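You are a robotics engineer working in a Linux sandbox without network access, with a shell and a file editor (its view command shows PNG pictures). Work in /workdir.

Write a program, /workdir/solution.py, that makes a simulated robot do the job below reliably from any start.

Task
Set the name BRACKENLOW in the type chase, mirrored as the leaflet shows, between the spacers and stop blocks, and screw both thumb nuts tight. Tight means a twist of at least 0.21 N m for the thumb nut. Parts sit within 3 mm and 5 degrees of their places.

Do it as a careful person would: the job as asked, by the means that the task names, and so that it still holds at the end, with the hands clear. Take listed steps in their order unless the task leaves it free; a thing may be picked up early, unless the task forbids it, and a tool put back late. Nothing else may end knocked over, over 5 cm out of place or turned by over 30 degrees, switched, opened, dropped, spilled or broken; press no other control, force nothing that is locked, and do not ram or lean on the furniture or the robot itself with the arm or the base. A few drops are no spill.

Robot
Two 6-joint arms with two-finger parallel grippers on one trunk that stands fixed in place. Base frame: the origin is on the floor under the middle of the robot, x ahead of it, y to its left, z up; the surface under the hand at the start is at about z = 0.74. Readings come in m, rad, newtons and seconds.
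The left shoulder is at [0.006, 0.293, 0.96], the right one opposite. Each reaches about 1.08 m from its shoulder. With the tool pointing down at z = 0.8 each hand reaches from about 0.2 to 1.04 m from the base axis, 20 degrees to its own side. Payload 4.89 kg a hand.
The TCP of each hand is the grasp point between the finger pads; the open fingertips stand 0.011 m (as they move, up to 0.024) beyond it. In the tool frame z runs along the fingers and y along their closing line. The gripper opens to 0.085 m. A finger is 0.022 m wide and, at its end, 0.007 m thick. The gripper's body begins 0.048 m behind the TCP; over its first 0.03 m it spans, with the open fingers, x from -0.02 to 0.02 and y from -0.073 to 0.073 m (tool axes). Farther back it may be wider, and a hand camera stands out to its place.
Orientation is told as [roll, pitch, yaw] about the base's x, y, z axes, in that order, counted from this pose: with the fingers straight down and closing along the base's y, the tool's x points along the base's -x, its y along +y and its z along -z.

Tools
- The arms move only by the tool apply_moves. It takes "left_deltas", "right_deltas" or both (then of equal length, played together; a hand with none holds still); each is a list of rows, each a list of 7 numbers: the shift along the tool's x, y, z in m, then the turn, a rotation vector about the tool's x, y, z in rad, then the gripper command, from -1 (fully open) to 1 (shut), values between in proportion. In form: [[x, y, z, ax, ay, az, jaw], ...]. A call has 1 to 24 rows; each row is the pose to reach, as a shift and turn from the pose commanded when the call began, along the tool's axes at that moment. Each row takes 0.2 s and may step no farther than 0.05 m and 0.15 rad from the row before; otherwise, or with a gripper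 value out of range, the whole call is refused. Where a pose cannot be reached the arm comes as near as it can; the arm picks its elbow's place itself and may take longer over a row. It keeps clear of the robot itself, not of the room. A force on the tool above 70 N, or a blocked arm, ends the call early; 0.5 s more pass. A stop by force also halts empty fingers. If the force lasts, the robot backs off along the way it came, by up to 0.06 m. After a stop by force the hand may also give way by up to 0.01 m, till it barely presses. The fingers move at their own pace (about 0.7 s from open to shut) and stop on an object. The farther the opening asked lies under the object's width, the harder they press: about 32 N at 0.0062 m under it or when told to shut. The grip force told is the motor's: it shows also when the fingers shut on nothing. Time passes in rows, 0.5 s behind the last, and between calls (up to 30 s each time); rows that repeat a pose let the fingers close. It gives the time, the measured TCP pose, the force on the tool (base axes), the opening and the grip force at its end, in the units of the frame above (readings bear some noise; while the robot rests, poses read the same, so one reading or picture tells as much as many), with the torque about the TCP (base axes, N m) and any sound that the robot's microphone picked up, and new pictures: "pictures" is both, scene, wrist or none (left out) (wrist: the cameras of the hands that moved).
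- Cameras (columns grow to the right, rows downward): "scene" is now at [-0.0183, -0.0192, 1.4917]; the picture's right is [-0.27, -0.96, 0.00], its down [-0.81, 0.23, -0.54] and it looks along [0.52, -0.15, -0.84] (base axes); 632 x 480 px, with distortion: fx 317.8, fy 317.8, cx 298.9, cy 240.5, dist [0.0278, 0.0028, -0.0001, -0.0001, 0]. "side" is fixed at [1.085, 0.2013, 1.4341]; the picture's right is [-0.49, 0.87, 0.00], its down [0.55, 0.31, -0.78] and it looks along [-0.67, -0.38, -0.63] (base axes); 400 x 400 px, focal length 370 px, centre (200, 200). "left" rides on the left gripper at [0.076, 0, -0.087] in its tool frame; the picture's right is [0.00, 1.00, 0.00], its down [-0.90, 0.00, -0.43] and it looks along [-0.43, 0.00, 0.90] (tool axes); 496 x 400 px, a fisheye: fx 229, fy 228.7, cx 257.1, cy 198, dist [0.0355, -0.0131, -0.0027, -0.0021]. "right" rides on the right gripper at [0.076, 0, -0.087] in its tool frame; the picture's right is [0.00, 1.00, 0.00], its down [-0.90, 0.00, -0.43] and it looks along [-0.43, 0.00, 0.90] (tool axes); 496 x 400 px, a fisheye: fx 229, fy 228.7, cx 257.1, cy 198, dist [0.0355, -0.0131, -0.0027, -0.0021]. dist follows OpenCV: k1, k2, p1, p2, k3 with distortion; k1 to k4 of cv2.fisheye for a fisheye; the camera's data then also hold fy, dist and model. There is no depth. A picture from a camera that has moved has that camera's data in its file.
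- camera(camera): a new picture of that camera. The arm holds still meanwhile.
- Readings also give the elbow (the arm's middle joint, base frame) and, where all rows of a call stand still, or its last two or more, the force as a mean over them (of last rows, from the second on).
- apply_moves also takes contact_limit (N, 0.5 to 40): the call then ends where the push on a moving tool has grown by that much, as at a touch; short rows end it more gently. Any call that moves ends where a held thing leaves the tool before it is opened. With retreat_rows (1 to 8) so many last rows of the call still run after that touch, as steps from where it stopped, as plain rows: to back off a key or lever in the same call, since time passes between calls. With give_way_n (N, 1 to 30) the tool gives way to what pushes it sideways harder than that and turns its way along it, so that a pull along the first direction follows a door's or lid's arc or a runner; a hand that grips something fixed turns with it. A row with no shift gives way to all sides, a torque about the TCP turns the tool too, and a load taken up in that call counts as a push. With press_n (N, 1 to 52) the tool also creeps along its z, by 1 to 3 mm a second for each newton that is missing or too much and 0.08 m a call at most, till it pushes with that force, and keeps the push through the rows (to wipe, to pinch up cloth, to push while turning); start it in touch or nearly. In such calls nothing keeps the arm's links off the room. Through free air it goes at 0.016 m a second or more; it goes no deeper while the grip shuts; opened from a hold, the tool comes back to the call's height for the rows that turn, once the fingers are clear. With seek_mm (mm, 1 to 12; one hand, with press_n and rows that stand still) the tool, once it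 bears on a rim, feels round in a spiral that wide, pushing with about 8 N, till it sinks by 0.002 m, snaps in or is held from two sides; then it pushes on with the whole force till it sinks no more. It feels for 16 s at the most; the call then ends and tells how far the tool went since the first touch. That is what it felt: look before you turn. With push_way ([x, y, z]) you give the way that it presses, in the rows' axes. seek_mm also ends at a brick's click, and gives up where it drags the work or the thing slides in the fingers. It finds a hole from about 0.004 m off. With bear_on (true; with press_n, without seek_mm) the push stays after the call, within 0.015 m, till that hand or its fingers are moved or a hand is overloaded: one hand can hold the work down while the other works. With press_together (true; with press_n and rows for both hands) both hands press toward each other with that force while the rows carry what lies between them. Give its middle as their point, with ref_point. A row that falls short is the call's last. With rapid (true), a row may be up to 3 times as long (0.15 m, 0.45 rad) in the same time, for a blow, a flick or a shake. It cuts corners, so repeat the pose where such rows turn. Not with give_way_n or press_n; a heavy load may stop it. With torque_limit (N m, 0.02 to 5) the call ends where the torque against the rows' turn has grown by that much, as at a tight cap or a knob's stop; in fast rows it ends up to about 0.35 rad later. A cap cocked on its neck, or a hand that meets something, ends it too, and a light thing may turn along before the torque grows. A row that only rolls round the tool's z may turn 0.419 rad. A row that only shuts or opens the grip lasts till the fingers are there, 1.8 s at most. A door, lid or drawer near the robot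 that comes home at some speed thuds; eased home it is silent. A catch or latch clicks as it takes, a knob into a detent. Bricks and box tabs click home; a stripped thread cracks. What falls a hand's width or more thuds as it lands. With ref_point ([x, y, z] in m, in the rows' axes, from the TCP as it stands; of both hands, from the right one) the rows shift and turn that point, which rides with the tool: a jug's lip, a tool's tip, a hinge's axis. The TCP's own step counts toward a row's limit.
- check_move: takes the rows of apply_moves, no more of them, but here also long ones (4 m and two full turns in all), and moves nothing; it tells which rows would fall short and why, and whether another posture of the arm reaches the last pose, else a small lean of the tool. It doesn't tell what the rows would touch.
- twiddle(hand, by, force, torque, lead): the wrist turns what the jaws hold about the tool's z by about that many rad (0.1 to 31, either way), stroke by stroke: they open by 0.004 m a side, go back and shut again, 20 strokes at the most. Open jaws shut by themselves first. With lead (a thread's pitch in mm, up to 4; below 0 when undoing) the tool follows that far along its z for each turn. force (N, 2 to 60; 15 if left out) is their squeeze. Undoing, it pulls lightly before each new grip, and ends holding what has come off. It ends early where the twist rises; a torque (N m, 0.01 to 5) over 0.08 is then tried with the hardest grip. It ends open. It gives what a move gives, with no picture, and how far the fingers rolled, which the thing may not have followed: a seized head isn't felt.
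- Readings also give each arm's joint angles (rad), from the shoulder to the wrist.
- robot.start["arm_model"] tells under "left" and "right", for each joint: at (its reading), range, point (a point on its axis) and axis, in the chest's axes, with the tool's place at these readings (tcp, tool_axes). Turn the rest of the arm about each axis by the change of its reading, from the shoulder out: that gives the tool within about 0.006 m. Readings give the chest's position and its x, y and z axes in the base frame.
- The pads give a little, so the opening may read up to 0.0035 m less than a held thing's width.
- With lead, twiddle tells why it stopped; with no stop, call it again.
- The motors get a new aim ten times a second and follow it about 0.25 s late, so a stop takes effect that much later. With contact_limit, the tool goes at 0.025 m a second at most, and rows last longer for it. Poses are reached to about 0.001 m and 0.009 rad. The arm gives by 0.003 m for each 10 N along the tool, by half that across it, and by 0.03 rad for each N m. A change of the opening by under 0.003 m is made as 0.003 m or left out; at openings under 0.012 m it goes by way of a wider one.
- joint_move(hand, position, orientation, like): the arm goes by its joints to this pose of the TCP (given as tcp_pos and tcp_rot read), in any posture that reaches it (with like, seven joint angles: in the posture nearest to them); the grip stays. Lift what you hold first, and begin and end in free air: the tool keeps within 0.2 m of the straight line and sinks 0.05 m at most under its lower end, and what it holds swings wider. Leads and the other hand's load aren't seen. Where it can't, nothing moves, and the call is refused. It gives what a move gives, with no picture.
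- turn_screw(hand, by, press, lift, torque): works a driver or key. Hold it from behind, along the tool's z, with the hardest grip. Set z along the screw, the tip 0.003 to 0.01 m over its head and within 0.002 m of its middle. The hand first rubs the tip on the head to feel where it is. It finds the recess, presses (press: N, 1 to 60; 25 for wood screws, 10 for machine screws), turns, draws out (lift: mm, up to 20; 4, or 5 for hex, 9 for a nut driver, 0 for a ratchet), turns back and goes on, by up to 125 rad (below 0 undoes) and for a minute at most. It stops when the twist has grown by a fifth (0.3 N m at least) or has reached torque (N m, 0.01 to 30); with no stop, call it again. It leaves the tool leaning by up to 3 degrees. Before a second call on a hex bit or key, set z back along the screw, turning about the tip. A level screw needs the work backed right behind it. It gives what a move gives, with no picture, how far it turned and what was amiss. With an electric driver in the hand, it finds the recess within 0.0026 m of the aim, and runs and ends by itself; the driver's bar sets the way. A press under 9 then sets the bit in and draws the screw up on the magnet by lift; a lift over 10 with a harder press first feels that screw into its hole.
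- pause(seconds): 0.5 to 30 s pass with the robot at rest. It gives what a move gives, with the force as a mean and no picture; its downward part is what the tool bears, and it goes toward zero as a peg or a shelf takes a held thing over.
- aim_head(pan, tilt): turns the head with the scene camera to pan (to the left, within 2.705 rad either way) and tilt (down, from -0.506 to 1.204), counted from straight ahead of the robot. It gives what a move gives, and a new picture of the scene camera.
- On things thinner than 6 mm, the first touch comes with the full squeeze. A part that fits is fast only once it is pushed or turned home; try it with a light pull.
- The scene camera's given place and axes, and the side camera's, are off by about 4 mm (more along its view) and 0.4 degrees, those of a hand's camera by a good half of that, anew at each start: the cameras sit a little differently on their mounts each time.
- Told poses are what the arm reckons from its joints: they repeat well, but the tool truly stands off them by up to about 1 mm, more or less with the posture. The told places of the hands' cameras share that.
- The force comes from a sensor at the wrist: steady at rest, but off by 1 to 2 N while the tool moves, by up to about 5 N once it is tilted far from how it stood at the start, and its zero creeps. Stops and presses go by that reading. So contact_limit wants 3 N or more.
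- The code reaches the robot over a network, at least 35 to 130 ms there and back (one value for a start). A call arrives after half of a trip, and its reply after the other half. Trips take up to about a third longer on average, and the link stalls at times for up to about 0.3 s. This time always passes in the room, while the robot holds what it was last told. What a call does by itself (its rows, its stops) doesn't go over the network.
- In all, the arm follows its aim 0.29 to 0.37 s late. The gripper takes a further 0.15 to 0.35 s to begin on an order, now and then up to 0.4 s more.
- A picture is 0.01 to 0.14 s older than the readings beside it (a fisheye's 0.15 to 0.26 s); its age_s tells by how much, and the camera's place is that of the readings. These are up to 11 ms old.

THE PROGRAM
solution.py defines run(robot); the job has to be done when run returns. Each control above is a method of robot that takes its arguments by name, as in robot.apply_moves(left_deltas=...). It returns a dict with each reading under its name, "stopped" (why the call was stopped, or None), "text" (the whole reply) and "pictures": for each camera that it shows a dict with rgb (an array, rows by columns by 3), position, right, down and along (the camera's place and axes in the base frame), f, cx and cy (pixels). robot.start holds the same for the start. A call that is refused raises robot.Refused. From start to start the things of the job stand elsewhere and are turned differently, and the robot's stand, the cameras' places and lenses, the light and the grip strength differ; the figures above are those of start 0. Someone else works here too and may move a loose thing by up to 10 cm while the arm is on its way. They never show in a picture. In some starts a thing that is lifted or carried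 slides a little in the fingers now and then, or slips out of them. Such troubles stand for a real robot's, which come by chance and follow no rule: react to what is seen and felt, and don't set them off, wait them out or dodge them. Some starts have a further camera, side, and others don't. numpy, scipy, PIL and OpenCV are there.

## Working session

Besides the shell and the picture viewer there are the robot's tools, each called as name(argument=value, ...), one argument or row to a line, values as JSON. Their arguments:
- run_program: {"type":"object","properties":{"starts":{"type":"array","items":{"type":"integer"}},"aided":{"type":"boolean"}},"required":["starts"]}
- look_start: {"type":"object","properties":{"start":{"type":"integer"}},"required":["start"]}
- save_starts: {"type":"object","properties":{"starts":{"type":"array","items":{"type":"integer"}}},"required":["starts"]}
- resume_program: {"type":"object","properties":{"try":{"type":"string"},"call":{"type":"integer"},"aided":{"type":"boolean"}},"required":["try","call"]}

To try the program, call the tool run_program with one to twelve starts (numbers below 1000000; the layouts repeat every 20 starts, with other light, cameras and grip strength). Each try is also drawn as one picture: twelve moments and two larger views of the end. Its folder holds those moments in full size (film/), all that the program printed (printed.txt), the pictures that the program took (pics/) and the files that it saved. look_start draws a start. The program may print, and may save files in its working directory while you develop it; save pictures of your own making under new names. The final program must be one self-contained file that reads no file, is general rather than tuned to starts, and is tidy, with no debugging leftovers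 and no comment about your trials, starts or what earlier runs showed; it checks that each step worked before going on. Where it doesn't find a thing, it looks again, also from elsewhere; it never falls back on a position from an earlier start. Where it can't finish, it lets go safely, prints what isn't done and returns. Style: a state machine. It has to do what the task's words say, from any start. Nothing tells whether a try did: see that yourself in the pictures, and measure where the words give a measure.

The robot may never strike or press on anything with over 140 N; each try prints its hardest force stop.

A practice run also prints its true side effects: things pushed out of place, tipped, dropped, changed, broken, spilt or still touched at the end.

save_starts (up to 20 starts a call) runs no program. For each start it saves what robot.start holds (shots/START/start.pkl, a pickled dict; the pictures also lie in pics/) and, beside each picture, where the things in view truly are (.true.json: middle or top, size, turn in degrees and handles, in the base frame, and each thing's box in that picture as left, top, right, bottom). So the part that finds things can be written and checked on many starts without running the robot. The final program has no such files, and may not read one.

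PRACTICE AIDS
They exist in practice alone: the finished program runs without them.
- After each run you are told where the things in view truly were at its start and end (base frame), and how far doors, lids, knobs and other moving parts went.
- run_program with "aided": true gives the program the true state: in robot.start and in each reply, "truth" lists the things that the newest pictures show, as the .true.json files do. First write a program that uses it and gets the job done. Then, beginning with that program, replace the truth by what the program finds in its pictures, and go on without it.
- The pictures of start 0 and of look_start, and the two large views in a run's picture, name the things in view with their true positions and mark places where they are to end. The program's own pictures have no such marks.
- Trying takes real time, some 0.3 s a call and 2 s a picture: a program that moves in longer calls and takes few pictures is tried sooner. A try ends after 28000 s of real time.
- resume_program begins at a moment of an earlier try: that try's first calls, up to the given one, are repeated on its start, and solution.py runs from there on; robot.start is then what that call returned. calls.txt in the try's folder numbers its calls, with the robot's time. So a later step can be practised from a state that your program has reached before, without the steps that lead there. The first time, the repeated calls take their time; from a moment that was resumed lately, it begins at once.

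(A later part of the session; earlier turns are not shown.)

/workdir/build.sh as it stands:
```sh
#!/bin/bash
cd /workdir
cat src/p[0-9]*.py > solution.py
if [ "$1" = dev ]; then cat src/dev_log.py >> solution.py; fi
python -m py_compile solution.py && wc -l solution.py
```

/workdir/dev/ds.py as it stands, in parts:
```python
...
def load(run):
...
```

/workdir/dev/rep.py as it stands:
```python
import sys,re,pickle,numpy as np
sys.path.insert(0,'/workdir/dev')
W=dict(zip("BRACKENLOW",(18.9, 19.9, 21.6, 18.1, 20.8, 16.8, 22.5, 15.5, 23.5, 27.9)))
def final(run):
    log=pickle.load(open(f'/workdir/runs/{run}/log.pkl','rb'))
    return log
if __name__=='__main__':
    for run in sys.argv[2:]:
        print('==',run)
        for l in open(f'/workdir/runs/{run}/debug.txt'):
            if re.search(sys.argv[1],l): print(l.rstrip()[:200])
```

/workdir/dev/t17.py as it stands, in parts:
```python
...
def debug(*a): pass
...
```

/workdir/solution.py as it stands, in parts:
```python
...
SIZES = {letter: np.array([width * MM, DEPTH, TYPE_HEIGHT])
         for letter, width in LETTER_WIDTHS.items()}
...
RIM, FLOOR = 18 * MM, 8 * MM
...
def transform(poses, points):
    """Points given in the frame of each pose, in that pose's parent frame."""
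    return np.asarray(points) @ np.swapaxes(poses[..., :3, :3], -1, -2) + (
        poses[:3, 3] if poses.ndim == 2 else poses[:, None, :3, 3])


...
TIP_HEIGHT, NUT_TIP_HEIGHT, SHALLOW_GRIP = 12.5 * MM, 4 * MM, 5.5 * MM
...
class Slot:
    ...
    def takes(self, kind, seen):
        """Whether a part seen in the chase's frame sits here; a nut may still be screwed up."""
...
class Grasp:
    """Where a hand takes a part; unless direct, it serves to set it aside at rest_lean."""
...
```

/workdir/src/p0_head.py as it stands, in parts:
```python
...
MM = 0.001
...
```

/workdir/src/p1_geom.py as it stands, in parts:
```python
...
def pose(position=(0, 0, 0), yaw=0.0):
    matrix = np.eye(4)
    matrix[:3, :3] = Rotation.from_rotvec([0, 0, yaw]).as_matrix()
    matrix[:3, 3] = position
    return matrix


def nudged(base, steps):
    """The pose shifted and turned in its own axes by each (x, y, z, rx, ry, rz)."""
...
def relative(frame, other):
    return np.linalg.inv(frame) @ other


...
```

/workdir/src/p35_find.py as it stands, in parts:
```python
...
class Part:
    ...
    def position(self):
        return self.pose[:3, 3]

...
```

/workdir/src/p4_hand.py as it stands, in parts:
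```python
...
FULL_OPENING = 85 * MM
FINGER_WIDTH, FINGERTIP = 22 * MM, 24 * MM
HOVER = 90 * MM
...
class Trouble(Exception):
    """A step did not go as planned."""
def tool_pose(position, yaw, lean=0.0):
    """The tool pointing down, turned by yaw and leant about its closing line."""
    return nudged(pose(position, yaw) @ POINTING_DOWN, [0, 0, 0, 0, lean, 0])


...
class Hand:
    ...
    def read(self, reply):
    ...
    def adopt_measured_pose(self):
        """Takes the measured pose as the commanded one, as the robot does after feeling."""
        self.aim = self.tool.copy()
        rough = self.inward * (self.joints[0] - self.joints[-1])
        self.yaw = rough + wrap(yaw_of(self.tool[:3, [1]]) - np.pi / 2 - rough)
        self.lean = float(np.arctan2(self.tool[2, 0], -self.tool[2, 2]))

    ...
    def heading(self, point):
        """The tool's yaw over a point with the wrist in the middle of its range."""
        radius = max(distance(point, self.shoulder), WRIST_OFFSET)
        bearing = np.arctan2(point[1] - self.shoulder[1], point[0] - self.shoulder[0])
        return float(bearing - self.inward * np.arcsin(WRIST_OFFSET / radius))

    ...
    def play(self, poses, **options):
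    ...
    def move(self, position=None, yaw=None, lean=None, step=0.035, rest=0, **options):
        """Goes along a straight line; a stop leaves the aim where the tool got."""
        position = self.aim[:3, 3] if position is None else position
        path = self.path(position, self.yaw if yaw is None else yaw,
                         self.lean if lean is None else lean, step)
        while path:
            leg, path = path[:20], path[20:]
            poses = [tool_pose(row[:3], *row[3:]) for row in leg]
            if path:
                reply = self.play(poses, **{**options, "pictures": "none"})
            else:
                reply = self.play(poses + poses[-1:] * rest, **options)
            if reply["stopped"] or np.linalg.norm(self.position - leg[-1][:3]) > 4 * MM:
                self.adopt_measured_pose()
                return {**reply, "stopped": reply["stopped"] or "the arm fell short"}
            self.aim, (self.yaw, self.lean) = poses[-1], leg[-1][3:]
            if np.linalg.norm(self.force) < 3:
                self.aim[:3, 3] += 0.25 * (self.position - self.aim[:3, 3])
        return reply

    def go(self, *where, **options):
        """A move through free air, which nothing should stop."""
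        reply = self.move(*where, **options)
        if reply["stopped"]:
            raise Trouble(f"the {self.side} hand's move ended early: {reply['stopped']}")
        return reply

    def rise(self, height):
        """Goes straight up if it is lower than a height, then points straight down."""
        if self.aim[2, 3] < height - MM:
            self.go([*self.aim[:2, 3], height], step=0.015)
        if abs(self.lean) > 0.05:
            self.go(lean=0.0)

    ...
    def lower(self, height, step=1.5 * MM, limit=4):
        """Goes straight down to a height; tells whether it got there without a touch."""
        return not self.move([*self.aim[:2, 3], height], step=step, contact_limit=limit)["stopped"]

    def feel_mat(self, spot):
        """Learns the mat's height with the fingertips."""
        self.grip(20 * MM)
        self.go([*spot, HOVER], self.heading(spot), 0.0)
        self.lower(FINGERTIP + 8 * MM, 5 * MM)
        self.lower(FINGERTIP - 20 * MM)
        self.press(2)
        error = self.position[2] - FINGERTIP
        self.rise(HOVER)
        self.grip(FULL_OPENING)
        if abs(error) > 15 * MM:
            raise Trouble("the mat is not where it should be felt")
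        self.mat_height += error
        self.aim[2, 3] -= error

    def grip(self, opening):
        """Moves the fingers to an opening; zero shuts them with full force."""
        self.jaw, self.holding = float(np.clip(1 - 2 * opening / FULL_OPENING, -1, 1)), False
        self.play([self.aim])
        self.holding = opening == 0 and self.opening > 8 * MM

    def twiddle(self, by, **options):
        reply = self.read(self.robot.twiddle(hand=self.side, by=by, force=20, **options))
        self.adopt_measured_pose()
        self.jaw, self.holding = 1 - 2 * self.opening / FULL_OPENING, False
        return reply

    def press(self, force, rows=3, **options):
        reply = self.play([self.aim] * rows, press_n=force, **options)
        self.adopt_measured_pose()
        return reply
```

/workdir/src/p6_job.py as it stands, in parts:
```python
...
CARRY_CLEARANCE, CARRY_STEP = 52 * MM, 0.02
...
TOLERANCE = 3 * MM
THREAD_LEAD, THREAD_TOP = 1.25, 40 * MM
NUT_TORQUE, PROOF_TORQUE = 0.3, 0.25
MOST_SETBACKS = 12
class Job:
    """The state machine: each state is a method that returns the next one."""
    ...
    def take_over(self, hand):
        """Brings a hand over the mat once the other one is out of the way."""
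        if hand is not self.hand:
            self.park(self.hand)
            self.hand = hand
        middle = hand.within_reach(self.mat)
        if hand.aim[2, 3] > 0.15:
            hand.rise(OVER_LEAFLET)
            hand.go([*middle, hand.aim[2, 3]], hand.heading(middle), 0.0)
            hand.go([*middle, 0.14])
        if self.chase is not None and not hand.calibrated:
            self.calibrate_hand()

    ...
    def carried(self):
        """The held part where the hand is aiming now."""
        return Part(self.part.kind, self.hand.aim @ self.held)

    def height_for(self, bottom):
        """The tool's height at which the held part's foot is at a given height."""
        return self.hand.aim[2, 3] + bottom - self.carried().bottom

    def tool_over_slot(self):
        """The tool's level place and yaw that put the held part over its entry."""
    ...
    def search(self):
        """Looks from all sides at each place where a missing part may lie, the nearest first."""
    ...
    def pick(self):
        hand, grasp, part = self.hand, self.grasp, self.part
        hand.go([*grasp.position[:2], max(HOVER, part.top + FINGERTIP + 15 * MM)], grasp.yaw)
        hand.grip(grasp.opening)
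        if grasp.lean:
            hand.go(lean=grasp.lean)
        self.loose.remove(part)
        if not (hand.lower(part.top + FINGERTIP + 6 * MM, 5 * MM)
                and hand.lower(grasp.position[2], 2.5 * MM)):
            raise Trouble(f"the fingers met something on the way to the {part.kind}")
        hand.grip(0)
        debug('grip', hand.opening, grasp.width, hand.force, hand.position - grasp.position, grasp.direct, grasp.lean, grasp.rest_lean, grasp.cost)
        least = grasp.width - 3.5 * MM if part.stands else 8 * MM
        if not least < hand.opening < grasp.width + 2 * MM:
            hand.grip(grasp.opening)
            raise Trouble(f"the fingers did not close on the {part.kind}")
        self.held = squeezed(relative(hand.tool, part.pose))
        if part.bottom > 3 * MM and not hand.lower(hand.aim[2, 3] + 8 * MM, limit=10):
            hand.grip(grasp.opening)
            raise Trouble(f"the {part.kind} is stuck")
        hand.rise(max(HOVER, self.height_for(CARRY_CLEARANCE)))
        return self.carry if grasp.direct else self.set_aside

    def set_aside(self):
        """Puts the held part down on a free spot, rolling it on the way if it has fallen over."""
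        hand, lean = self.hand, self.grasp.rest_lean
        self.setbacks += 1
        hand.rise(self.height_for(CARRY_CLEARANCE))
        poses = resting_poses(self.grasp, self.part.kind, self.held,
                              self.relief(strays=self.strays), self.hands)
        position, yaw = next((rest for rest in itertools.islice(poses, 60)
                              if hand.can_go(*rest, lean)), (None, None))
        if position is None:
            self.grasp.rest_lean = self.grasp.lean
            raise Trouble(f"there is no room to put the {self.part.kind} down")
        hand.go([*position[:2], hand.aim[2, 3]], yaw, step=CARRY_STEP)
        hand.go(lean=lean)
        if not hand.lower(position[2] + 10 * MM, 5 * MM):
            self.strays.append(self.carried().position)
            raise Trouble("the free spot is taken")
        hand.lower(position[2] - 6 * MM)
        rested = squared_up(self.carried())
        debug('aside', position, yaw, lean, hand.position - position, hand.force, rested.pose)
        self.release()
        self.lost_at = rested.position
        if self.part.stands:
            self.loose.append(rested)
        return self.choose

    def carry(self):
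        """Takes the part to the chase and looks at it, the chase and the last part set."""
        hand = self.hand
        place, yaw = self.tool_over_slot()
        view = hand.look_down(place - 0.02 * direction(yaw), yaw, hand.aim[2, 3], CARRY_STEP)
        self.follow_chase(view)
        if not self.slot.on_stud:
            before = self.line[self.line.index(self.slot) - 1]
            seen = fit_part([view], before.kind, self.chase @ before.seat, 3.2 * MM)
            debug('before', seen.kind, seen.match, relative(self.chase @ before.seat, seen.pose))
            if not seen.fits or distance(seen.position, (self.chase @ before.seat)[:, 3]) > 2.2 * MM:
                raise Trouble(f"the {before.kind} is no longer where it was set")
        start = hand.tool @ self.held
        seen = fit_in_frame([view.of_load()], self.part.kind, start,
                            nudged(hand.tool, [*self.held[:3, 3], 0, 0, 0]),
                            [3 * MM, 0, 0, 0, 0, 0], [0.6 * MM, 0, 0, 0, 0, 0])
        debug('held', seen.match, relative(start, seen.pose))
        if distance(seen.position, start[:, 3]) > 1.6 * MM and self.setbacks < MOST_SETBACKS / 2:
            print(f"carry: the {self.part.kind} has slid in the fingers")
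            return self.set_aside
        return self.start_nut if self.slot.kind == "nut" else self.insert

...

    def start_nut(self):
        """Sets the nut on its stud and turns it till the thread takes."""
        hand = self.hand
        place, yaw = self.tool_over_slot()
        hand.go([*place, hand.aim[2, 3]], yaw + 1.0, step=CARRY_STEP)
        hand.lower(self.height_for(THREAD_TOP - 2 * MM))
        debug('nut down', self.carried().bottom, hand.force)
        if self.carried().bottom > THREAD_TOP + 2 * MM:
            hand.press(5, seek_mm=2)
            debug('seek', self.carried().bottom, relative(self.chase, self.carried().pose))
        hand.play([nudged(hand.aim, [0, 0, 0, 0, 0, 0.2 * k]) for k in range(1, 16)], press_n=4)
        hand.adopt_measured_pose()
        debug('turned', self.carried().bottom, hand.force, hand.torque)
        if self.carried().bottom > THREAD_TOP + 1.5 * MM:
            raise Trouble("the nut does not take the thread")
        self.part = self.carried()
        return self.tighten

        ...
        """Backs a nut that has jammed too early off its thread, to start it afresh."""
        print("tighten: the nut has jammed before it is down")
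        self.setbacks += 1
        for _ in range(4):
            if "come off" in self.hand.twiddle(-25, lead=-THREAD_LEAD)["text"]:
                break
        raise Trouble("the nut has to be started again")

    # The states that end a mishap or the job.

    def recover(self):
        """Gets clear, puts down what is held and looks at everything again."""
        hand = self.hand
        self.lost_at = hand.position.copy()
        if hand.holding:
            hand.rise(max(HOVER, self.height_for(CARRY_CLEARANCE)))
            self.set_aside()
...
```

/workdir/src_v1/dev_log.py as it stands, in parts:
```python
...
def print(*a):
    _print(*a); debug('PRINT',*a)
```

View /workdir/runs/015_start5/film.png

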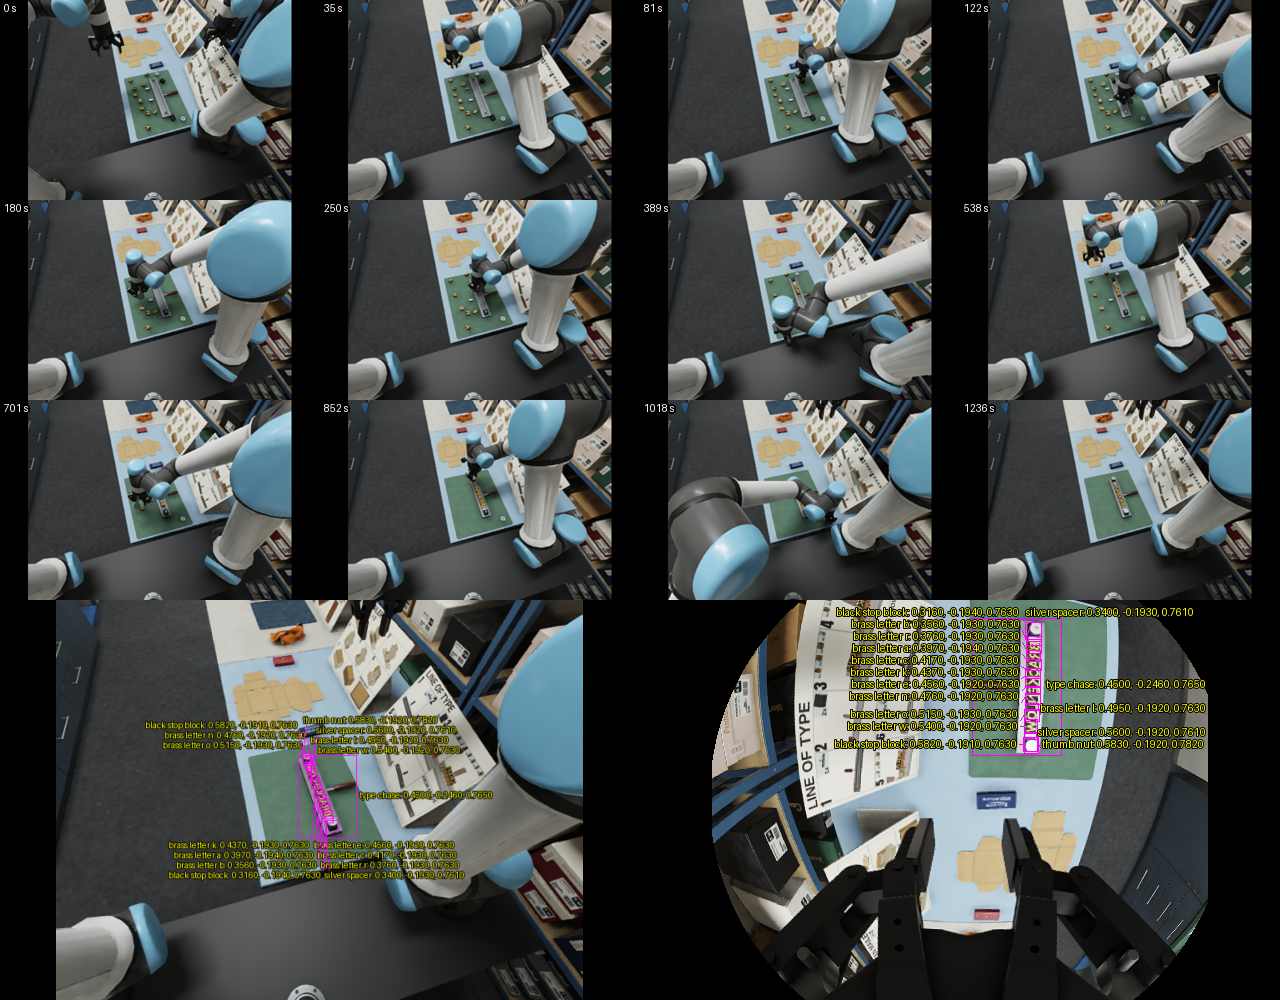

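```bash
cd /workdir; grep -h calibrated runs/01[0-5]*/debug.txt | awk '{print $3,$4,$5}' | sort -k3 -n | awk '{printf "%s/%s/%s  ", $1,$2,$3}'; echo; for k in seat still before look held chase; do echo "== $k"; python - <<E
import re,glob,collections,numpy as np
d=collections.defaultdict(list)
for f in glob.glob('runs/015_*/debug.txt'):
    for l in open(f):
        p=l.split()
        if len(p)>3 and p[1]=='$k' and p[2]!='again':
            if '$k' in('held','chase'): kind='x'; m=float(p[2])
            else: kind='L' if len(p[2])==1 else p[2]; m=float(p[3])
            v=re.search(r'\[(\S+) (\S+) ',l); d[kind].append((m,np.hypot(float(v[1]),float(v[2]))))
for k,v in d.items():
    v=np.array(v); print(k,len(v),'match',np.sort(v[:,0])[:5].round(2),'dist',np.sort(v[:,1])[-6:].round(1))
E
done
```

```text
right/0.0895/0.7426  right/0.0899/0.7426  right/0.1067/0.7426  left/0.0663/0.7427  left/0.1026/0.7427  right/0.1005/0.7427  right/0.1075/0.7427  right/0.1093/0.7427  right/0.1145/0.7427  right/0.1151/0.7427  left/0.0940/0.7428  left/0.1398/0.7428  right/0.0754/0.7428  right/0.1227/0.7428  left/0.0740/0.7429  left/0.0776/0.7429  left/0.0825/0.7429  left/0.1222/0.7429  right/0.0953/0.7429  right/0.1114/0.7429  right/0.1135/0.7429  right/0.1075/0.7430  right/0.1197/0.7430  left/0.0699/0.7431  right/0.0856/0.7431  right/0.0900/0.7431  left/0.0672/0.7432  left/0.0854/0.7432  left/0.1045/0.7432  right/0.0882/0.7432  right/0.0945/0.7432  right/0.1031/0.7432  right/0.1340/0.7432  left/0.0789/0.7433  left/0.0862/0.7433  left/0.1079/0.7433  right/0.0758/0.7433  right/0.1000/0.7433  right/0.1075/0.7433  right/0.1183/0.7433  right/0.1597/0.7433  left/0.0567/0.7434  left/0.0905/0.7434  left/0.1039/0.7434  right/0.0755/0.7434  right/0.1179/0.7434  right/0.1098/0.7435  right/0.1180/0.7435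  right/0.1099/0.7436  
== seat
block 9 match [0.57 0.58 0.59 0.63 0.63] dist [0.4 0.4 0.5 0.6 0.6 0.7]
spacer 36 match [0.62 0.62 0.65 0.66 0.67] dist [1.2 1.3 1.4 1.5 1.5 1.7]
L 179 match [0.91 0.92 0.93 0.94 0.94] dist [2.  2.  2.1 2.1 2.2 2.2]
== still
nut 20 match [0.62 0.62 0.65 0.66 0.66] dist [0.4 0.4 0.6 0.6 0.7 1.2]
L 55 match [0.82 0.87 0.88 0.89 0.91] dist [0.4 0.4 0.4 0.4 0.4 0.5]
spacer 12 match [0.51 0.54 0.56 0.56 0.59] dist [0.6 0.7 0.8 1.1 1.4 1.6]
block 1 match [0.61] dist [0.4]
== before
block 6 match [0.62 0.65 0.66 0.67 0.7 ] dist [0.2 0.5 0.6 0.8 0.9 1.1]
spacer 5 match [0.59 0.65 0.67 0.68 0.71] dist [0.7 0.9 0.9 1.  1.2]
L 51 match [0.87 0.88 0.88 0.88 0.89] dist [0.6 0.6 0.6 0.7 0.8 0.8]
== look
block 11 match [0.51 0.52 0.52 0.52 0.53] dist [0.5 0.5 0.6 0.6 0.6 1.2]
spacer 11 match [0.69 0.69 0.69 0.69 0.7 ] dist [0.8 0.8 1.  1.3 1.4 1.6]
L 57 match [0.86 0.87 0.88 0.89 0.89] dist [0.6 0.6 0.6 0.7 0.8 0.9]
nut 10 match [0.71 0.72 0.72 0.73 0.76] dist [0.4 0.4 0.5 0.8 0.9 1. ]
== held
x 82 match [0.1  0.41 0.45 0.47 0.5 ] dist [1.1 1.1 1.1 1.3 2.  2.2]
== chase
x 151 match [0.49 0.5  0.5  0.5  0.5 ] dist [0.8 0.9 0.9 1.  1.1 1.2]
```

```bash
cd /workdir; cat src/p30_model.py; python - <<'E'
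import pickle
log=pickle.load(open('runs/015_start18/log.pkl','rb'))
for i in (277,281):
    print(i,log[i]['kw'],[l for l in log[i]['reply']['text'].split('\n') if not l.startswith(('left_','chest','head'))]); print()
E
```

```text
# ---------------------------------------------------------------- models

class Glyph:
    """The bright face of a letter, to be correlated with pictures."""

    REACH, TURNS = 16, 48

    def __init__(self, letter):
        self.image = np.zeros((161, 161), np.float32)
        rings = [np.array([point.split(",") for point in ring.split()], float)
                 for ring in GLYPHS[letter].split("/")]
        cv2.fillPoly(self.image, [np.int32((ring / 2.5 + 80) * 16) for ring in rings], 1, shift=4)
        self.image = cv2.GaussianBlur(self.image, (0, 0), 2)
        self.half = SIZES[letter] / 2 - [0.5 * MM, 0.5 * MM, 0]
        self.points = plane_grid(pose([0, 0, self.half[2]]), *self.half[:2], MM).reshape(-1, 3)
        self.values = self.ink(self.points[None])[0]

    def ink(self, points):
        return sample(self.image, points[..., :2] / (0.25 * MM) + 80)

    def templates(self):
        """For each turn, the normalised glyph and its extent on a millimetre grid."""
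        for turn in np.arange(self.TURNS) * 2 * np.pi / self.TURNS:
            points = plane_grid(pose(yaw=-turn), self.REACH * MM, self.REACH * MM, MM)
            extent = (np.abs(points[..., :2]) <= self.half[:2]).all(-1)
            ink = extent * (self.ink(points) - self.ink(points)[extent].mean())
            yield ink.ravel() / np.linalg.norm(ink), extent.ravel()

    def score(self, view, poses):
        gold, seen = view.flat(view.gold, transform(poses, self.points))
        count = seen.sum(-1, keepdims=True) + 1e-6
        gold, ink = (seen * (values - (seen * values).sum(-1, keepdims=True) / count)
                     for values in (gold, self.values))
        spread = np.sqrt(((gold ** 2).sum(-1) + 9 * count[:, 0]) * (ink ** 2).sum(-1))
        return (gold * ink).sum(-1) / (spread + 1e-6) * np.minimum(2 * seen.mean(-1), 1)


class Solid:
    """The edges of a body, to be matched with colour steps in pictures."""

    def __init__(self, edges, spacing):
        rows = []
        for start, end, face, other_face in edges:
            length = np.linalg.norm(end - start)
            count = max(round(length / spacing), 1)
            rows += [(start + (end - start) * (k + 0.5) / count, (end - start) / length,
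                      face, other_face) for k in range(count)]
        self.points, self.directions, *self.faces = map(np.array, zip(*rows))

    def contrasts(self, view, poses, width=1.2):
        """The colour step across each edge point, and how much each one counts."""
        points = transform(poses, self.points)
        pixels = view.project(points)
        along = view.project(transform(poses, self.points + MM * self.directions)) - pixels
        across = along[..., ::-1] * [-width, width]
        across /= np.linalg.norm(along, axis=-1, keepdims=True) + 1e-9
        step = sample(view.colour, pixels + across) - sample(view.colour, pixels - across)
        step = np.linalg.norm(step, axis=-1)
        sight = relative(poses, view.camera)[:, None, :3, 3] - self.points
        facing = sum(((sight * face).sum(-1) > 0).astype(int) for face in self.faces)
        heights = points[..., 2]
        sunk = (heights < RIM) & (heights.min(-1, keepdims=True) > FLOOR / 2)
        return step / (step + 0.25), np.array([0, 1, 0.5])[facing] * (view.shows(pixels) & ~sunk)

    def score(self, view, poses):
        contrast, weight = self.contrasts(view, poses)
        return (contrast * weight).sum(-1) / np.maximum(weight.sum(-1), 12)


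def rim_edges(corners, height, up):
    """The level edges where the wall round anticlockwise corners meets a face."""
    corners = np.c_[corners, np.full(len(corners), height)]
    for start, end in zip(corners, np.roll(corners, -1, 0)):
        yield start, end, np.cross(end - start, [0, 0, 1]), np.array([0, 0, up])


def part_edges(kind):
    length, depth, height = SIZES[kind]
    rings = [(HOLE_RADII[kind], up) for up in (1, -1) if kind in HOLE_RADII]
    if kind == "nut":
        rings.append((HUB_RADIUS, -1))
        yield from rim_edges(circle(length / 2, 32), height / 2, 1)
        yield from rim_edges(circle(length / 2, 32), HUB_HEIGHT - height / 2, -1)
    else:
        for up in (1, -1):
            yield from rim_edges(rectangle(length, depth), up * height / 2, up)
        for x, y in rectangle(length, depth):
            yield (np.array([x, y, -height / 2]), np.array([x, y, height / 2]),
                   np.array([x, 0, 0]), np.array([0, y, 0]))
    for radius, up in rings:
        for start, end, _, face in rim_edges(circle(radius, 12), up * height / 2, up):
            yield start, end, face, np.zeros(3)


GLYPH_MODELS = {letter: Glyph(letter) for letter in NAME}
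SOLIDS = {kind: Solid(part_edges(kind), 2.5 * MM) for kind in SIZES}
SOLIDS["chase"] = Solid([*rim_edges(rectangle(CHASE_LENGTH, CHASE_WIDTH), RIM, 1),
                         *rim_edges(rectangle(CHASE_LENGTH, CHASE_WIDTH), 0, -1)], 4 * MM)
INKS, EXTENTS = (np.array(column, np.float32).T for column in zip(
    *(template for glyph in GLYPH_MODELS.values() for template in glyph.templates())))


def read_letter(view, top, reach=7):
    """The letter whose face is seen near a point: its name, pose and likeness."""
    side = 2 * Glyph.REACH + 1
    half = (Glyph.REACH + reach) * MM
    patch, _ = view.flat(view.gold, plane_grid(pose(top), half, half, MM))
    windows = np.lib.stride_tricks.sliding_window_view(patch, (side, side)).reshape(-1, side ** 2)
    counts = EXTENTS.sum(0)
    spread = windows ** 2 @ EXTENTS - (windows @ EXTENTS) ** 2 / counts + 9 * counts
    likeness = (windows @ INKS / np.sqrt(spread)).reshape(2 * reach + 1, 2 * reach + 1, len(NAME), -1)
    row, column, index, turn = np.unravel_index(likeness.argmax(), likeness.shape)
    centre = top + np.array([(column - reach) * MM, (row - reach) * MM, -TYPE_HEIGHT / 2])
    return NAME[index], pose(centre, turn * 2 * np.pi / Glyph.TURNS), float(likeness.max())
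277 {'hand': 'right', 'by': 25, 'force': 20, 'torque': 0.3, 'lead': 1.25} ['clock: 640.5', 'right_tcp_pos: [0.5864, -0.1883, 0.8075]', 'right_tcp_rot: [-0.014, -0.003, -2.376]', 'right_ft_force: [-0.1, 0.6, -0.2]', 'right_mean force: [-0.03, 0.44, -0.3]', 'right_wrist_torque: [-0.07, 0.0, -0.01]', 'right_grip_width: 0.0392', 'right_grip_force: 0.0', 'right_joint angles: [0.175, 0.475, 0.0, 1.918, 2.382, 1.56, 2.55]', 'right_elbow: [0.25, -0.3791, 1.3379]', 'fingers rolled: 16.057', 'strokes: 6']

281 {'hand': 'right', 'by': 25, 'force': 20, 'torque': 0.3, 'lead': 1.25} ['clock: 732.6', 'right_tcp_pos: [0.5859, -0.1887, 0.8046]', 'right_tcp_rot: [0.0, 0.0, -1.597]', 'right_ft_force: [-0.3, 0.7, 0.0]', 'right_mean force: [-0.26, 0.49, -0.26]', 'right_wrist_torque: [-0.07, -0.04, 0.01]', 'right_grip_width: 0.0392', 'right_grip_force: 0.1', 'right_joint angles: [0.18, 0.478, 0.0, 1.927, 2.407, 1.571, 1.775]', 'right_elbow: [0.2508, -0.378, 1.337]', 'fingers rolled: 2.548', 'strokes: 3', 'stopped: the twist at the wrist rose to the torque asked for']
```

```bash
cd /workdir; python - <<'E'
import re
def sub(path, old, new):
    s=open(path).read(); assert s.count(old)==1,(path,old,s.count(old)); open(path,'w').write(s.replace(old,new))
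H='src/p4_hand.py'; J='src/p6_job.py'
sub(H,'''            poses = [tool_pose(row[:3], *row[3:]) for row in leg]
            if path:''','''            poses = [tool_pose(row[:3], *row[3:]) for row in leg]
            allowed = 4 * MM + 0.02 * np.linalg.norm(leg[-1][:3] - self.aim[:3, 3])
            if path:''')
sub(H,'''np.linalg.norm(self.position - leg[-1][:3]) > 4 * MM:''','''np.linalg.norm(self.position - leg[-1][:3]) > allowed:''')
sub(H,'''                self.aim[:3, 3] += 0.25 * (self.position - self.aim[:3, 3])
''','''                lag = np.clip(0.75 * (self.aim[:3, 3] - self.position), -MM, MM)
                self.aim[:3, 3] = self.position + lag
''')
sub(H,'''        self.lower(FINGERTIP + 8 * MM, 5 * MM)
        self.lower(FINGERTIP - 20 * MM)
        self.press(2)
        error = self.position[2] - FINGERTIP
        self.rise(HOVER)
        self.grip(FULL_OPENING)
        if abs(error) > 15 * MM:
            raise Trouble("the mat is not where it should be felt")
        self.mat_height += error
''','''        if not self.lower(FINGERTIP + 10 * MM, 5 * MM) or self.lower(FINGERTIP - 20 * MM):
            raise Trouble("the mat is not where it should be felt")
        self.press(2)
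        error = self.position[2] - FINGERTIP
        self.rise(HOVER)
        self.grip(FULL_OPENING)
        self.mat_height += error
''')
sub(H,'''    def press(self''','''    def twist(self, torque):
        """Turns what is between the fingers in small steps; tells whether it resists that hard."""
        idle = self.torque[2]
        self.grip(0)
        for _ in range(12):
            self.go(yaw=self.yaw - 0.01, rest=2)
            debug('twist', self.torque[2] - idle, relative(self.aim, self.tool))
            if self.torque[2] - idle > torque:
                return True
        return False

    def press(self''')
sub(J,'''        if self.chase is not None and not hand.calibrated:
''','''        if hand is self.left and not hand.calibrated:
''')
sub(J,'''        if self.part.stands:
            self.loose.append(rested)''','''        if self.part.stands:
            rested.pose[2, 3] = rested.half_height
            self.loose.append(rested)''')
sub(J,'''            hand.grip(0)
            proof = hand.play([nudged(hand.aim, [0, 0, 0, 0, 0, 0.015 * k]) for k in range(1, 16)],
                              torque_limit=PROOF_TORQUE)
            debug('proof', proof['stopped'], hand.opening, hand.torque, relative(hand.aim, hand.tool))
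            hand.adopt_measured_pose()
            hand.grip(40 * MM)
            if "torque grew" in (proof["stopped"] or ""):
''','''            tight = hand.twist(PROOF_TORQUE)
            hand.grip(40 * MM)
            if tight:
''')
E
python - <<'E'
import pickle,numpy as np
log=pickle.load(open('/workdir/runs/015_start18/log.pkl','rb'))
for i in range(274,286):
    r=log[i]['reply']; print(i,log[i]['name'],r.get('right_wrist_torque'),r.get('right_tcp_rot'),r.get('right_grip_width'),r.get('right_grip_force'))
E
grep -h proof runs/01[0-3]*/debug.txt | cut -c1-250 | head -8
```

```text
274 apply_moves [-0.02, 0.04, -0.01] [0.0, 0.004, 0.976] 0.0259 22.8
275 apply_moves [0.0, -0.08, 0.0] [0.0, 0.003, 0.974] 0.0259 23.2
276 apply_moves [0.03, 0.02, 0.03] [0.0, -0.003, -2.026] 0.0259 22.7
277 twiddle [-0.07, 0.0, -0.01] [-0.014, -0.003, -2.376] 0.0392 0.0
278 apply_moves [-0.02, -0.01, 0.01] [0.005, -0.003, -2.376] 0.0392 0.1
279 twiddle [-0.05, -0.06, -0.01] [-0.011, 0.003, -2.372] 0.0392 0.1
280 apply_moves [-0.08, -0.04, 0.0] [0.0, 0.0, -2.372] 0.0392 0.1
281 twiddle [-0.07, -0.04, 0.01] [0.0, 0.0, -1.597] 0.0392 0.1
282 apply_moves [-0.11, -0.06, -0.01] [0.0, 0.0, -1.597] 0.0392 0.0
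283 apply_moves [-0.1, -0.04, 0.02] [0.0, 0.0, -1.595] 0.0259 22.5
284 apply_moves [-0.04, -0.01, -0.03] [0.0, 0.0, -1.602] 0.0259 22.9
285 apply_moves [-0.07, -0.04, 0.0] [0.0, 0.0, -1.602] 0.0403 0.1
#275 proof stopped in row 2 (right hand): the torque grew by the amount asked; the commanded pose is now the measured one -0.0190 [0.04, -0.01, -0.07]
#312 proof stopped in row 2 (left hand): the torque grew by the amount asked; the commanded pose is now the measured one -0.0060 [0.02, -0.06, -0.11]
#260 proof stopped in row 2 (right hand): the torque grew by the amount asked; the commanded pose is now the measured one -0.0370 [-0.05, 0.05, -0.45]
#297 proof stopped in row 2 (left hand): the torque grew by the amount asked; the commanded pose is now the measured one -0.0230 [0.16, -0.07, -0.22]
#272 proof stopped in row 2 (right hand): the torque grew by the amount asked; the commanded pose is now the measured one -0.0170 [-0.08, 0.18, -0.13]
#310 proof stopped in row 2 (left hand): the torque grew by the amount asked; the commanded pose is now the measured one -0.0100 [0.24, -0.16, -0.13]
#271 proof stopped in row 2 (right hand): the torque grew by the amount asked; the commanded pose is now the measured one -0.0190 [0.11, -0.07, -0.05]
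#309 proof stopped in row 2 (left hand): the torque grew by the amount asked; the commanded pose is now the measured one -0.0180 [0.02, 0.04, -0.11]
```

```bash
cd /workdir; python - <<'E'
def sub(path, old, new):
    s=open(path).read(); assert s.count(old)==1,(path,old,s.count(old)); open(path,'w').write(s.replace(old,new))
H='src/p4_hand.py'; J='src/p6_job.py'
sub(H,'if self.torque[2] - idle > torque:','if abs(self.torque[2] - idle) > torque:')
s=open(J).read()
a=s.index('    def start_nut(self):'); b=s.index('    # The states that end a mishap')
s=s[:a]+'''    def mount_nut(self):
        """Sets the nut on its stud."""
        hand = self.hand
        place, yaw = self.tool_over_slot()
        hand.go([*place, hand.aim[2, 3]], yaw + 1.0, step=CARRY_STEP)
        hand.lower(self.height_for(THREAD_TOP - 2 * MM))
        debug('nut down', self.carried().bottom, hand.force)
        if self.carried().bottom > THREAD_TOP + 2 * MM:
            hand.press(5, seek_mm=2)
            debug('seek', self.carried().bottom, relative(self.chase, self.carried().pose))
        return self.start_thread

    def regrip_nut(self):
        """Takes hold of a nut that was left on its stud."""
        hand, nut = self.hand, self.part
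        spot = transform(self.chase, [self.slot.x, 0, 0])[:2]
        self.grasp = Grasp(hand, spot, hand.heading(spot) + 1.0, SIZES["nut"][0], 0, True)
        hand.go([*spot, HOVER], self.grasp.yaw, 0.0)
        hand.grip(40 * MM)
        if not hand.lower(nut.bottom + NUT_TIP_HEIGHT + FINGERTIP):
            raise Trouble("the fingers met something on the way to the nut")
        if nut.bottom < THREAD_TOP - 2.5 * MM:
            return self.tighten
        hand.grip(0)
        self.held = relative(hand.tool, pose([*hand.position[:2], nut.position[2]]))
        return self.start_thread

    def start_thread(self):
        """Presses the nut down lightly and turns it till the thread takes."""
        hand = self.hand
        hand.play([nudged(hand.aim, [0, 0, 0, 0, 0, 0.2 * k]) for k in range(1, 16)], press_n=4)
        hand.adopt_measured_pose()
        self.part = self.carried()
        debug('turned', self.part.bottom, hand.force, hand.torque)
        if self.part.bottom > THREAD_TOP + 1.5 * MM:
            raise Trouble("the nut does not take the thread")
        return self.tighten

    def tighten(self):
        """Runs the nut down onto its block, then measures the twist that it bears."""
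        hand = self.hand
        stud = transform(self.chase, [self.slot.x, 0, 0])[:2]
        bottom = min(self.part.bottom, THREAD_TOP)
        for _ in range(8):
            reply = hand.twiddle(25, torque=NUT_TORQUE, lead=THREAD_LEAD)
            bottom -= reply["fingers rolled"] / (2 * np.pi) * THREAD_LEAD * MM
            debug('twiddle', reply['stopped'], reply['fingers rolled'], bottom, relative(self.chase, hand.tool)[:3, 3], hand.lean)
            hand.go([*stud, NUT_SEAT + 6 * MM + FINGERTIP], lean=0.0, step=2 * MM)
            if "rose to the torque" not in reply["text"]:
                continue
            if bottom > NUT_SEAT + 2.5 * MM:
                return self.unscrew
            tight = hand.twist(PROOF_TORQUE)
            hand.grip(40 * MM)
            if tight:
                hand.rise(HOVER)
                self.slot.seat = self.slot.pose()
                self.row_in_doubt = self.slot is self.steps[-1]
                return self.choose
        raise Trouble("the nut does not get tight")

    def unscrew(self):
        """Backs a nut that has jammed off its thread and leaves it on the stud to be restarted."""
        for _ in range(4):
            reply = self.hand.twiddle(-25, lead=-THREAD_LEAD)
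            debug('unscrew', reply['text'].split('elbow')[-1], self.hand.opening, relative(self.chase, self.hand.tool))
            if self.hand.opening < SIZES["nut"][0]:
                break
        self.hand.grip(40 * MM)
        raise Trouble("the nut jammed before it was down")

'''+s[b:]
s=s.replace('self.start_nut','self.mount_nut')
s=s.replace('THREAD_LEAD, THREAD_TOP = 1.25, 40 * MM','THREAD_LEAD, THREAD_TOP, NUT_SEAT = 1.25, 40 * MM, FLOOR + SIZES["block"][2]')
open(J,'w').write(s)
E
cat > dev/inject_nut.py <<'E'

# dev only: blocks and nuts, with faults put in on purpose
_init = Job.__init__
def __init__(self, robot):
    _init(self, robot)
    self.steps = [self.steps[0], self.steps[1], self.steps[-2], self.steps[-1]]
    self.count = Counter()
Job.__init__ = __init__
_start_thread, _tighten = Job.start_thread, Job.tighten
def start_thread(self):
    self.count['st'] += 1
    if self.count['st'] == 1:
        self.hand.grip(40 * MM); raise Trouble('INJECT let go on stud')
    return _start_thread(self)
def tighten(self):
    if self.slot.x < 0:
        self.count['t'] += 1
        if self.count['t'] == 1:
            self.hand.twiddle(10, torque=NUT_TORQUE, lead=THREAD_LEAD); print('INJECT jam')
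            return self.unscrew
        if self.count['t'] == 2:
            self.hand.twiddle(20, torque=NUT_TORQUE, lead=THREAD_LEAD); raise Trouble('INJECT half way')
    return _tighten(self)
Job.start_thread, Job.tighten = start_thread, tighten
E
./build.sh dev; cat dev/inject_nut.py >> solution.py
```

```text
1729 solution.py
```

run_program(
  starts=[19,17],
  aided=true,
)

```text
start 19: the program ran to its end; ended at 987 s after 227 calls; force stops 0; side effects: none; picture: runs/016_start19/film.png
truly, at the start (base frame, m): type chase middle [0.439, -0.246, 0.765], turned -178.0 degrees; brass letter w middle [0.376, -0.106, 0.755], turned 178.0 degrees; brass letter o middle [0.485, -0.066, 0.755], turned 179.0 degrees; brass letter l middle [0.597, -0.047, 0.755], turned 23.0 degrees; brass letter n middle [0.434, -0.052, 0.755], turned 43.0 degrees; brass letter e middle [0.378, -0.036, 0.755], turned 179.0 degrees; brass letter k middle [0.633, -0.112, 0.755], turned 156.0 degrees; brass letter c middle [0.643, -0.055, 0.755], turned -33.0 degrees; brass letter a middle [0.304, -0.034, 0.755], turned 97.0 degrees; brass letter r middle [0.493, -0.023, 0.755], turned -168.0 degrees; brass letter b middle [0.557, -0.115, 0.755], turned -110.0 degrees; silver spacer middle [0.489, -0.127, 0.753], turned 169.0 degrees; black stop block middle [0.584, -0.24, 0.755], turned 172.0 degrees; silver spacer middle [0.436, -0.123, 0.753], turned -172.0 degrees; black stop block middle [0.299, -0.286, 0.755], turned 178.0 degrees; thumb nut middle [0.643, -0.187, 0.75], turned 178.0 degrees
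truly, at the end (base frame, m): type chase middle [0.439, -0.246, 0.765], turned -178.0 degrees; brass letter w middle [0.376, -0.106, 0.755], turned 178.0 degrees; brass letter o middle [0.485, -0.066, 0.755], turned 179.0 degrees; brass letter l middle [0.597, -0.047, 0.755], turned 23.0 degrees; brass letter n middle [0.434, -0.052, 0.755], turned 43.0 degrees; brass letter e middle [0.378, -0.036, 0.755], turned 179.0 degrees; brass letter k middle [0.633, -0.112, 0.755], turned 156.0 degrees; brass letter c middle [0.643, -0.055, 0.755], turned -33.0 degrees; brass letter a middle [0.304, -0.034, 0.755], turned 97.0 degrees; brass letter r middle [0.493, -0.023, 0.755], turned -168.0 degrees; brass letter b middle [0.557, -0.115, 0.755], turned -110.0 degrees; silver spacer middle [0.489, -0.127, 0.753], turned 169.0 degrees; black stop block middle [0.571, -0.189, 0.763], turned -178.0 degrees; silver spacer middle [0.436, -0.123, 0.753], turned -172.0 degrees; black stop block middle [0.305, -0.197, 0.763], turned -178.0 degrees; thumb nut middle [0.57, -0.189, 0.782], turned -153.0 degrees
start_thread: INJECT let go on stud
INJECT jam
unscrew: the nut jammed before it was down
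tighten: INJECT half way
The name is set and locked.
cpu 39.2

start 17: the program ran to its end; ended at 995 s after 212 calls; force stops 0; side effects: none; picture: runs/016_start17/film.png
truly, at the start (base frame, m): type chase middle [0.448, -0.246, 0.765], turned -180.0 degrees; brass letter w middle [0.364, -0.116, 0.755], turned 180.0 degrees; brass letter o middle [0.579, -0.075, 0.755], turned 177.0 degrees; brass letter l middle [0.612, -0.021, 0.755], turned 109.0 degrees; brass letter n middle [0.359, -0.063, 0.755], turned -162.0 degrees; brass letter e middle [0.247, -0.126, 0.755], turned -162.0 degrees; brass letter k middle [0.585, -0.123, 0.755], turned 177.0 degrees; brass letter c middle [0.636, -0.065, 0.755], turned -170.0 degrees; brass letter a middle [0.406, -0.03, 0.755], turned -173.0 degrees; brass letter r middle [0.485, -0.055, 0.755], turned 171.0 degrees; brass letter b middle [0.504, -0.132, 0.755], turned -173.0 degrees; silver spacer middle [0.463, -0.121, 0.753], turned 172.0 degrees; black stop block middle [0.641, -0.223, 0.755], turned -164.0 degrees; silver spacer middle [0.426, -0.104, 0.753], turned -167.0 degrees; black stop block middle [0.268, -0.224, 0.755], turned 136.0 degrees; thumb nut middle [0.642, -0.276, 0.75], turned -161.0 degrees
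truly, at the end (base frame, m): type chase middle [0.448, -0.245, 0.765], turned 180.0 degrees; brass letter w middle [0.364, -0.116, 0.755], turned 180.0 degrees; brass letter o middle [0.579, -0.075, 0.755], turned 177.0 degrees; brass letter l middle [0.612, -0.021, 0.755], turned 109.0 degrees; brass letter n middle [0.359, -0.063, 0.755], turned -162.0 degrees; brass letter e middle [0.247, -0.126, 0.755], turned -162.0 degrees; brass letter k middle [0.585, -0.123, 0.755], turned 177.0 degrees; brass letter c middle [0.636, -0.065, 0.755], turned -170.0 degrees; brass letter a middle [0.406, -0.03, 0.755], turned -173.0 degrees; brass letter r middle [0.485, -0.055, 0.755], turned 171.0 degrees; brass letter b middle [0.504, -0.132, 0.755], turned -173.0 degrees; silver spacer middle [0.463, -0.121, 0.753], turned 172.0 degrees; black stop block middle [0.581, -0.192, 0.763], turned -180.0 degrees; silver spacer middle [0.426, -0.104, 0.753], turned -167.0 degrees; black stop block middle [0.315, -0.192, 0.763], turned 180.0 degrees; thumb nut middle [0.581, -0.193, 0.782], turned -114.0 degrees
start_thread: INJECT let go on stud
INJECT jam
unscrew: the nut jammed before it was down
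tighten: INJECT half way
The name is set and locked.
cpu 37.2
```

```bash
cd /workdir; python dev/rep.py 'twist|twiddle|turned|nut down|unscrew|PRINT|hunt|seek' 016_start19 016_start17 | cut -c1-170
```

```text
== 016_start19
#51 seek 0.0179 [133.5 0.6 30.0 | -5 -0 -2]
#53 seek 0.0080 [133.3 -0.3 20.0 | 2 -1 7]
#84 seek 0.0175 [-132.1 -0.0 29.8 | -2 14 -6]
#86 seek 0.0080 [-131.8 -0.4 20.1 | -2 4 -4]
#104 nut down 0.0448 [0.5, 0.5, 0.7]
#105 seek 0.0397 [132.0 -0.6 47.3 | -6 2 1001]
#106 PRINT start_thread: INJECT let go on stud
#125 hunt [0.5702, -0.1891, 0.0677] nut 0.6264 [570.2 -189.1 48.0 | 0 -0 1925]
#130 turned 0.0398 [-0.3, -0.3, 3.0] [-0.03, 0.03, 0.02]
#131 twiddle None 16.4060 0.0366 [0.1327, -0.0005, 0.0645] -0.0120
#133 twiddle None 15.7080 0.0334 [0.1332, 0.0, 0.0604] -0.0110
#135 twiddle the twist at the wrist rose to the torque asked for 2.4430 0.0330 [0.133, -0.0002, 0.0614] 0.0030
#138 twist 0.1100 [0.0 0.1 -0.4 | 2 3 -5]
#139 twist 0.1700 [0.0 0.1 -0.3 | 2 4 -10]
#140 twist 0.2300 [0.0 0.1 -0.2 | 2 3 -7]
#141 twist 0.2700 [0.1 0.1 -0.2 | 2 4 -9]
#157 nut down 0.0437 [-0.7, -0.5, -0.9]
#158 seek 0.0393 [-133.7 1.2 46.9 | 4 -8 -46]
#159 turned 0.0385 [11.0, 0.4, 2.6] [-0.13, -0.1, 0.0]
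#160 PRINT INJECT jam
#161 unscrew : [0.053, -0.4123, 1.385]
#162 unscrew : [0.053, -0.4123, 1.385]
#163 PRINT unscrew: the nut jammed before it was down
#186 hunt [0.3042, -0.1962, 0.0732] nut 0.5942 [304.0 -196.0 47.4 | 0 -0 1899]
#191 turned 0.0390 [0.6, -0.7, 3.1] [0.07, 0.09, 0.05]
#192 PRINT tighten: INJECT half way
#211 hunt [0.3041, -0.197, 0.0658] nut 0.6239 [304.4 -196.9 43.4 | 0 -0 481]
#215 twiddle the twist at the wrist rose to the torque asked for 18.6050 0.0322 [-0.1331, 0.0003, 0.0622] 0.0160
#218 twist 0.1200 [0.3 -0.0 -0.2 | 2 -3 -2]
#219 twist 0.1800 [0.2 -0.0 -0.1 | 2 -3 -6]
#220 twist 0.2400 [0.2 -0.0 -0.1 | 2 -4 -4]
#221 twist 0.2500 [0.2 0.0 -0.1 | 2 -4 -5]
#222 twist 0.2900 [0.1 0.0 0.0 | 2 -3 -5]
#227 PRINT The name is set and locked.
#227 PRINT cpu 39.2000
== 016_start17
#37 seek 0.0169 [133.0 0.5 29.1 | 0 -12 2]
#79 nut down 0.0393 [-0.4, 0.4, 0.0]
#80 PRINT start_thread: INJECT let go on stud
#99 hunt [0.5814, -0.1922, 0.0677] nut 0.6836 [581.2 -192.5 46.7 | 0 -0 1210]
#104 turned 0.0384 [-0.7, -2.9, 3.0] [-0.03, 0.02, 0.03]
#105 twiddle None 16.4060 0.0351 [0.1329, -0.0004, 0.0643] -0.0050
#107 twiddle None 15.7080 0.0320 [0.1332, -0.0006, 0.0589] -0.0090
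#109 twiddle the twist at the wrist rose to the torque asked for 2.5130 0.0315 [0.1328, -0.0005, 0.0613] -0.0020
#112 twist 0.1900 [0.2 -0.2 -0.2 | 2 -2 -7]
#113 twist 0.2500 [0.1 -0.1 -0.2 | 2 -0 -8]
#114 twist 0.2800 [0.0 -0.1 -0.2 | 0 2 -8]
#143 nut down 0.0393 [0.3, 0.1, 0.2]
#144 turned 0.0389 [-0.4, 1.3, 5.0] [0.1, 0.06, 0.07]
#145 PRINT INJECT jam
#146 unscrew : [0.0529, -0.412, 1.3849]
#147 unscrew : [0.0529, -0.412, 1.3849]
#148 unscrew : [0.0529, -0.412, 1.3849]
#149 PRINT unscrew: the nut jammed before it was down
#172 hunt [0.315, -0.1928, 0.0748] nut 0.6628 [314.8 -192.1 46.9 | 0 -0 1267]
#177 turned 0.0385 [-0.9, -2.9, 4.0] [-0.25, 0.08, 0.01]
#178 PRINT tighten: INJECT half way
#197 hunt [0.3147, -0.1922, 0.0652] nut 0.6700 [314.5 -192.4 43.2 | 0 -0 2878]
#201 twiddle the twist at the wrist rose to the torque asked for 18.0120 0.0321 [-0.1327, 0.0002, 0.0602] 0.0140
#204 twist 0.1300 [-0.1 0.2 -0.2 | 2 2 -3]
#205 twist 0.1000 [-0.0 0.2 -0.2 | 2 2 -8]
#206 twist 0.2000 [-0.0 0.2 -0.1 | 2 2 -6]
#207 twist 0.3000 [0.1 0.1 -0.1 | 2 4 -5]
#212 PRINT The name is set and locked.
#212 PRINT cpu 37.2000
```

```bash
cd /workdir; sed -i 's/if abs(self.torque\[2\] - idle) > torque:/if self.torque[2] - idle > torque:/' src/p4_hand.py; sed -i 's/NUT_TORQUE, PROOF_TORQUE = 0.3, 0.25/NUT_TORQUE, PROOF_TORQUE = 0.3, 0.28/' src/p6_job.py; ./build.sh dev
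```

```text
1729 solution.py
```

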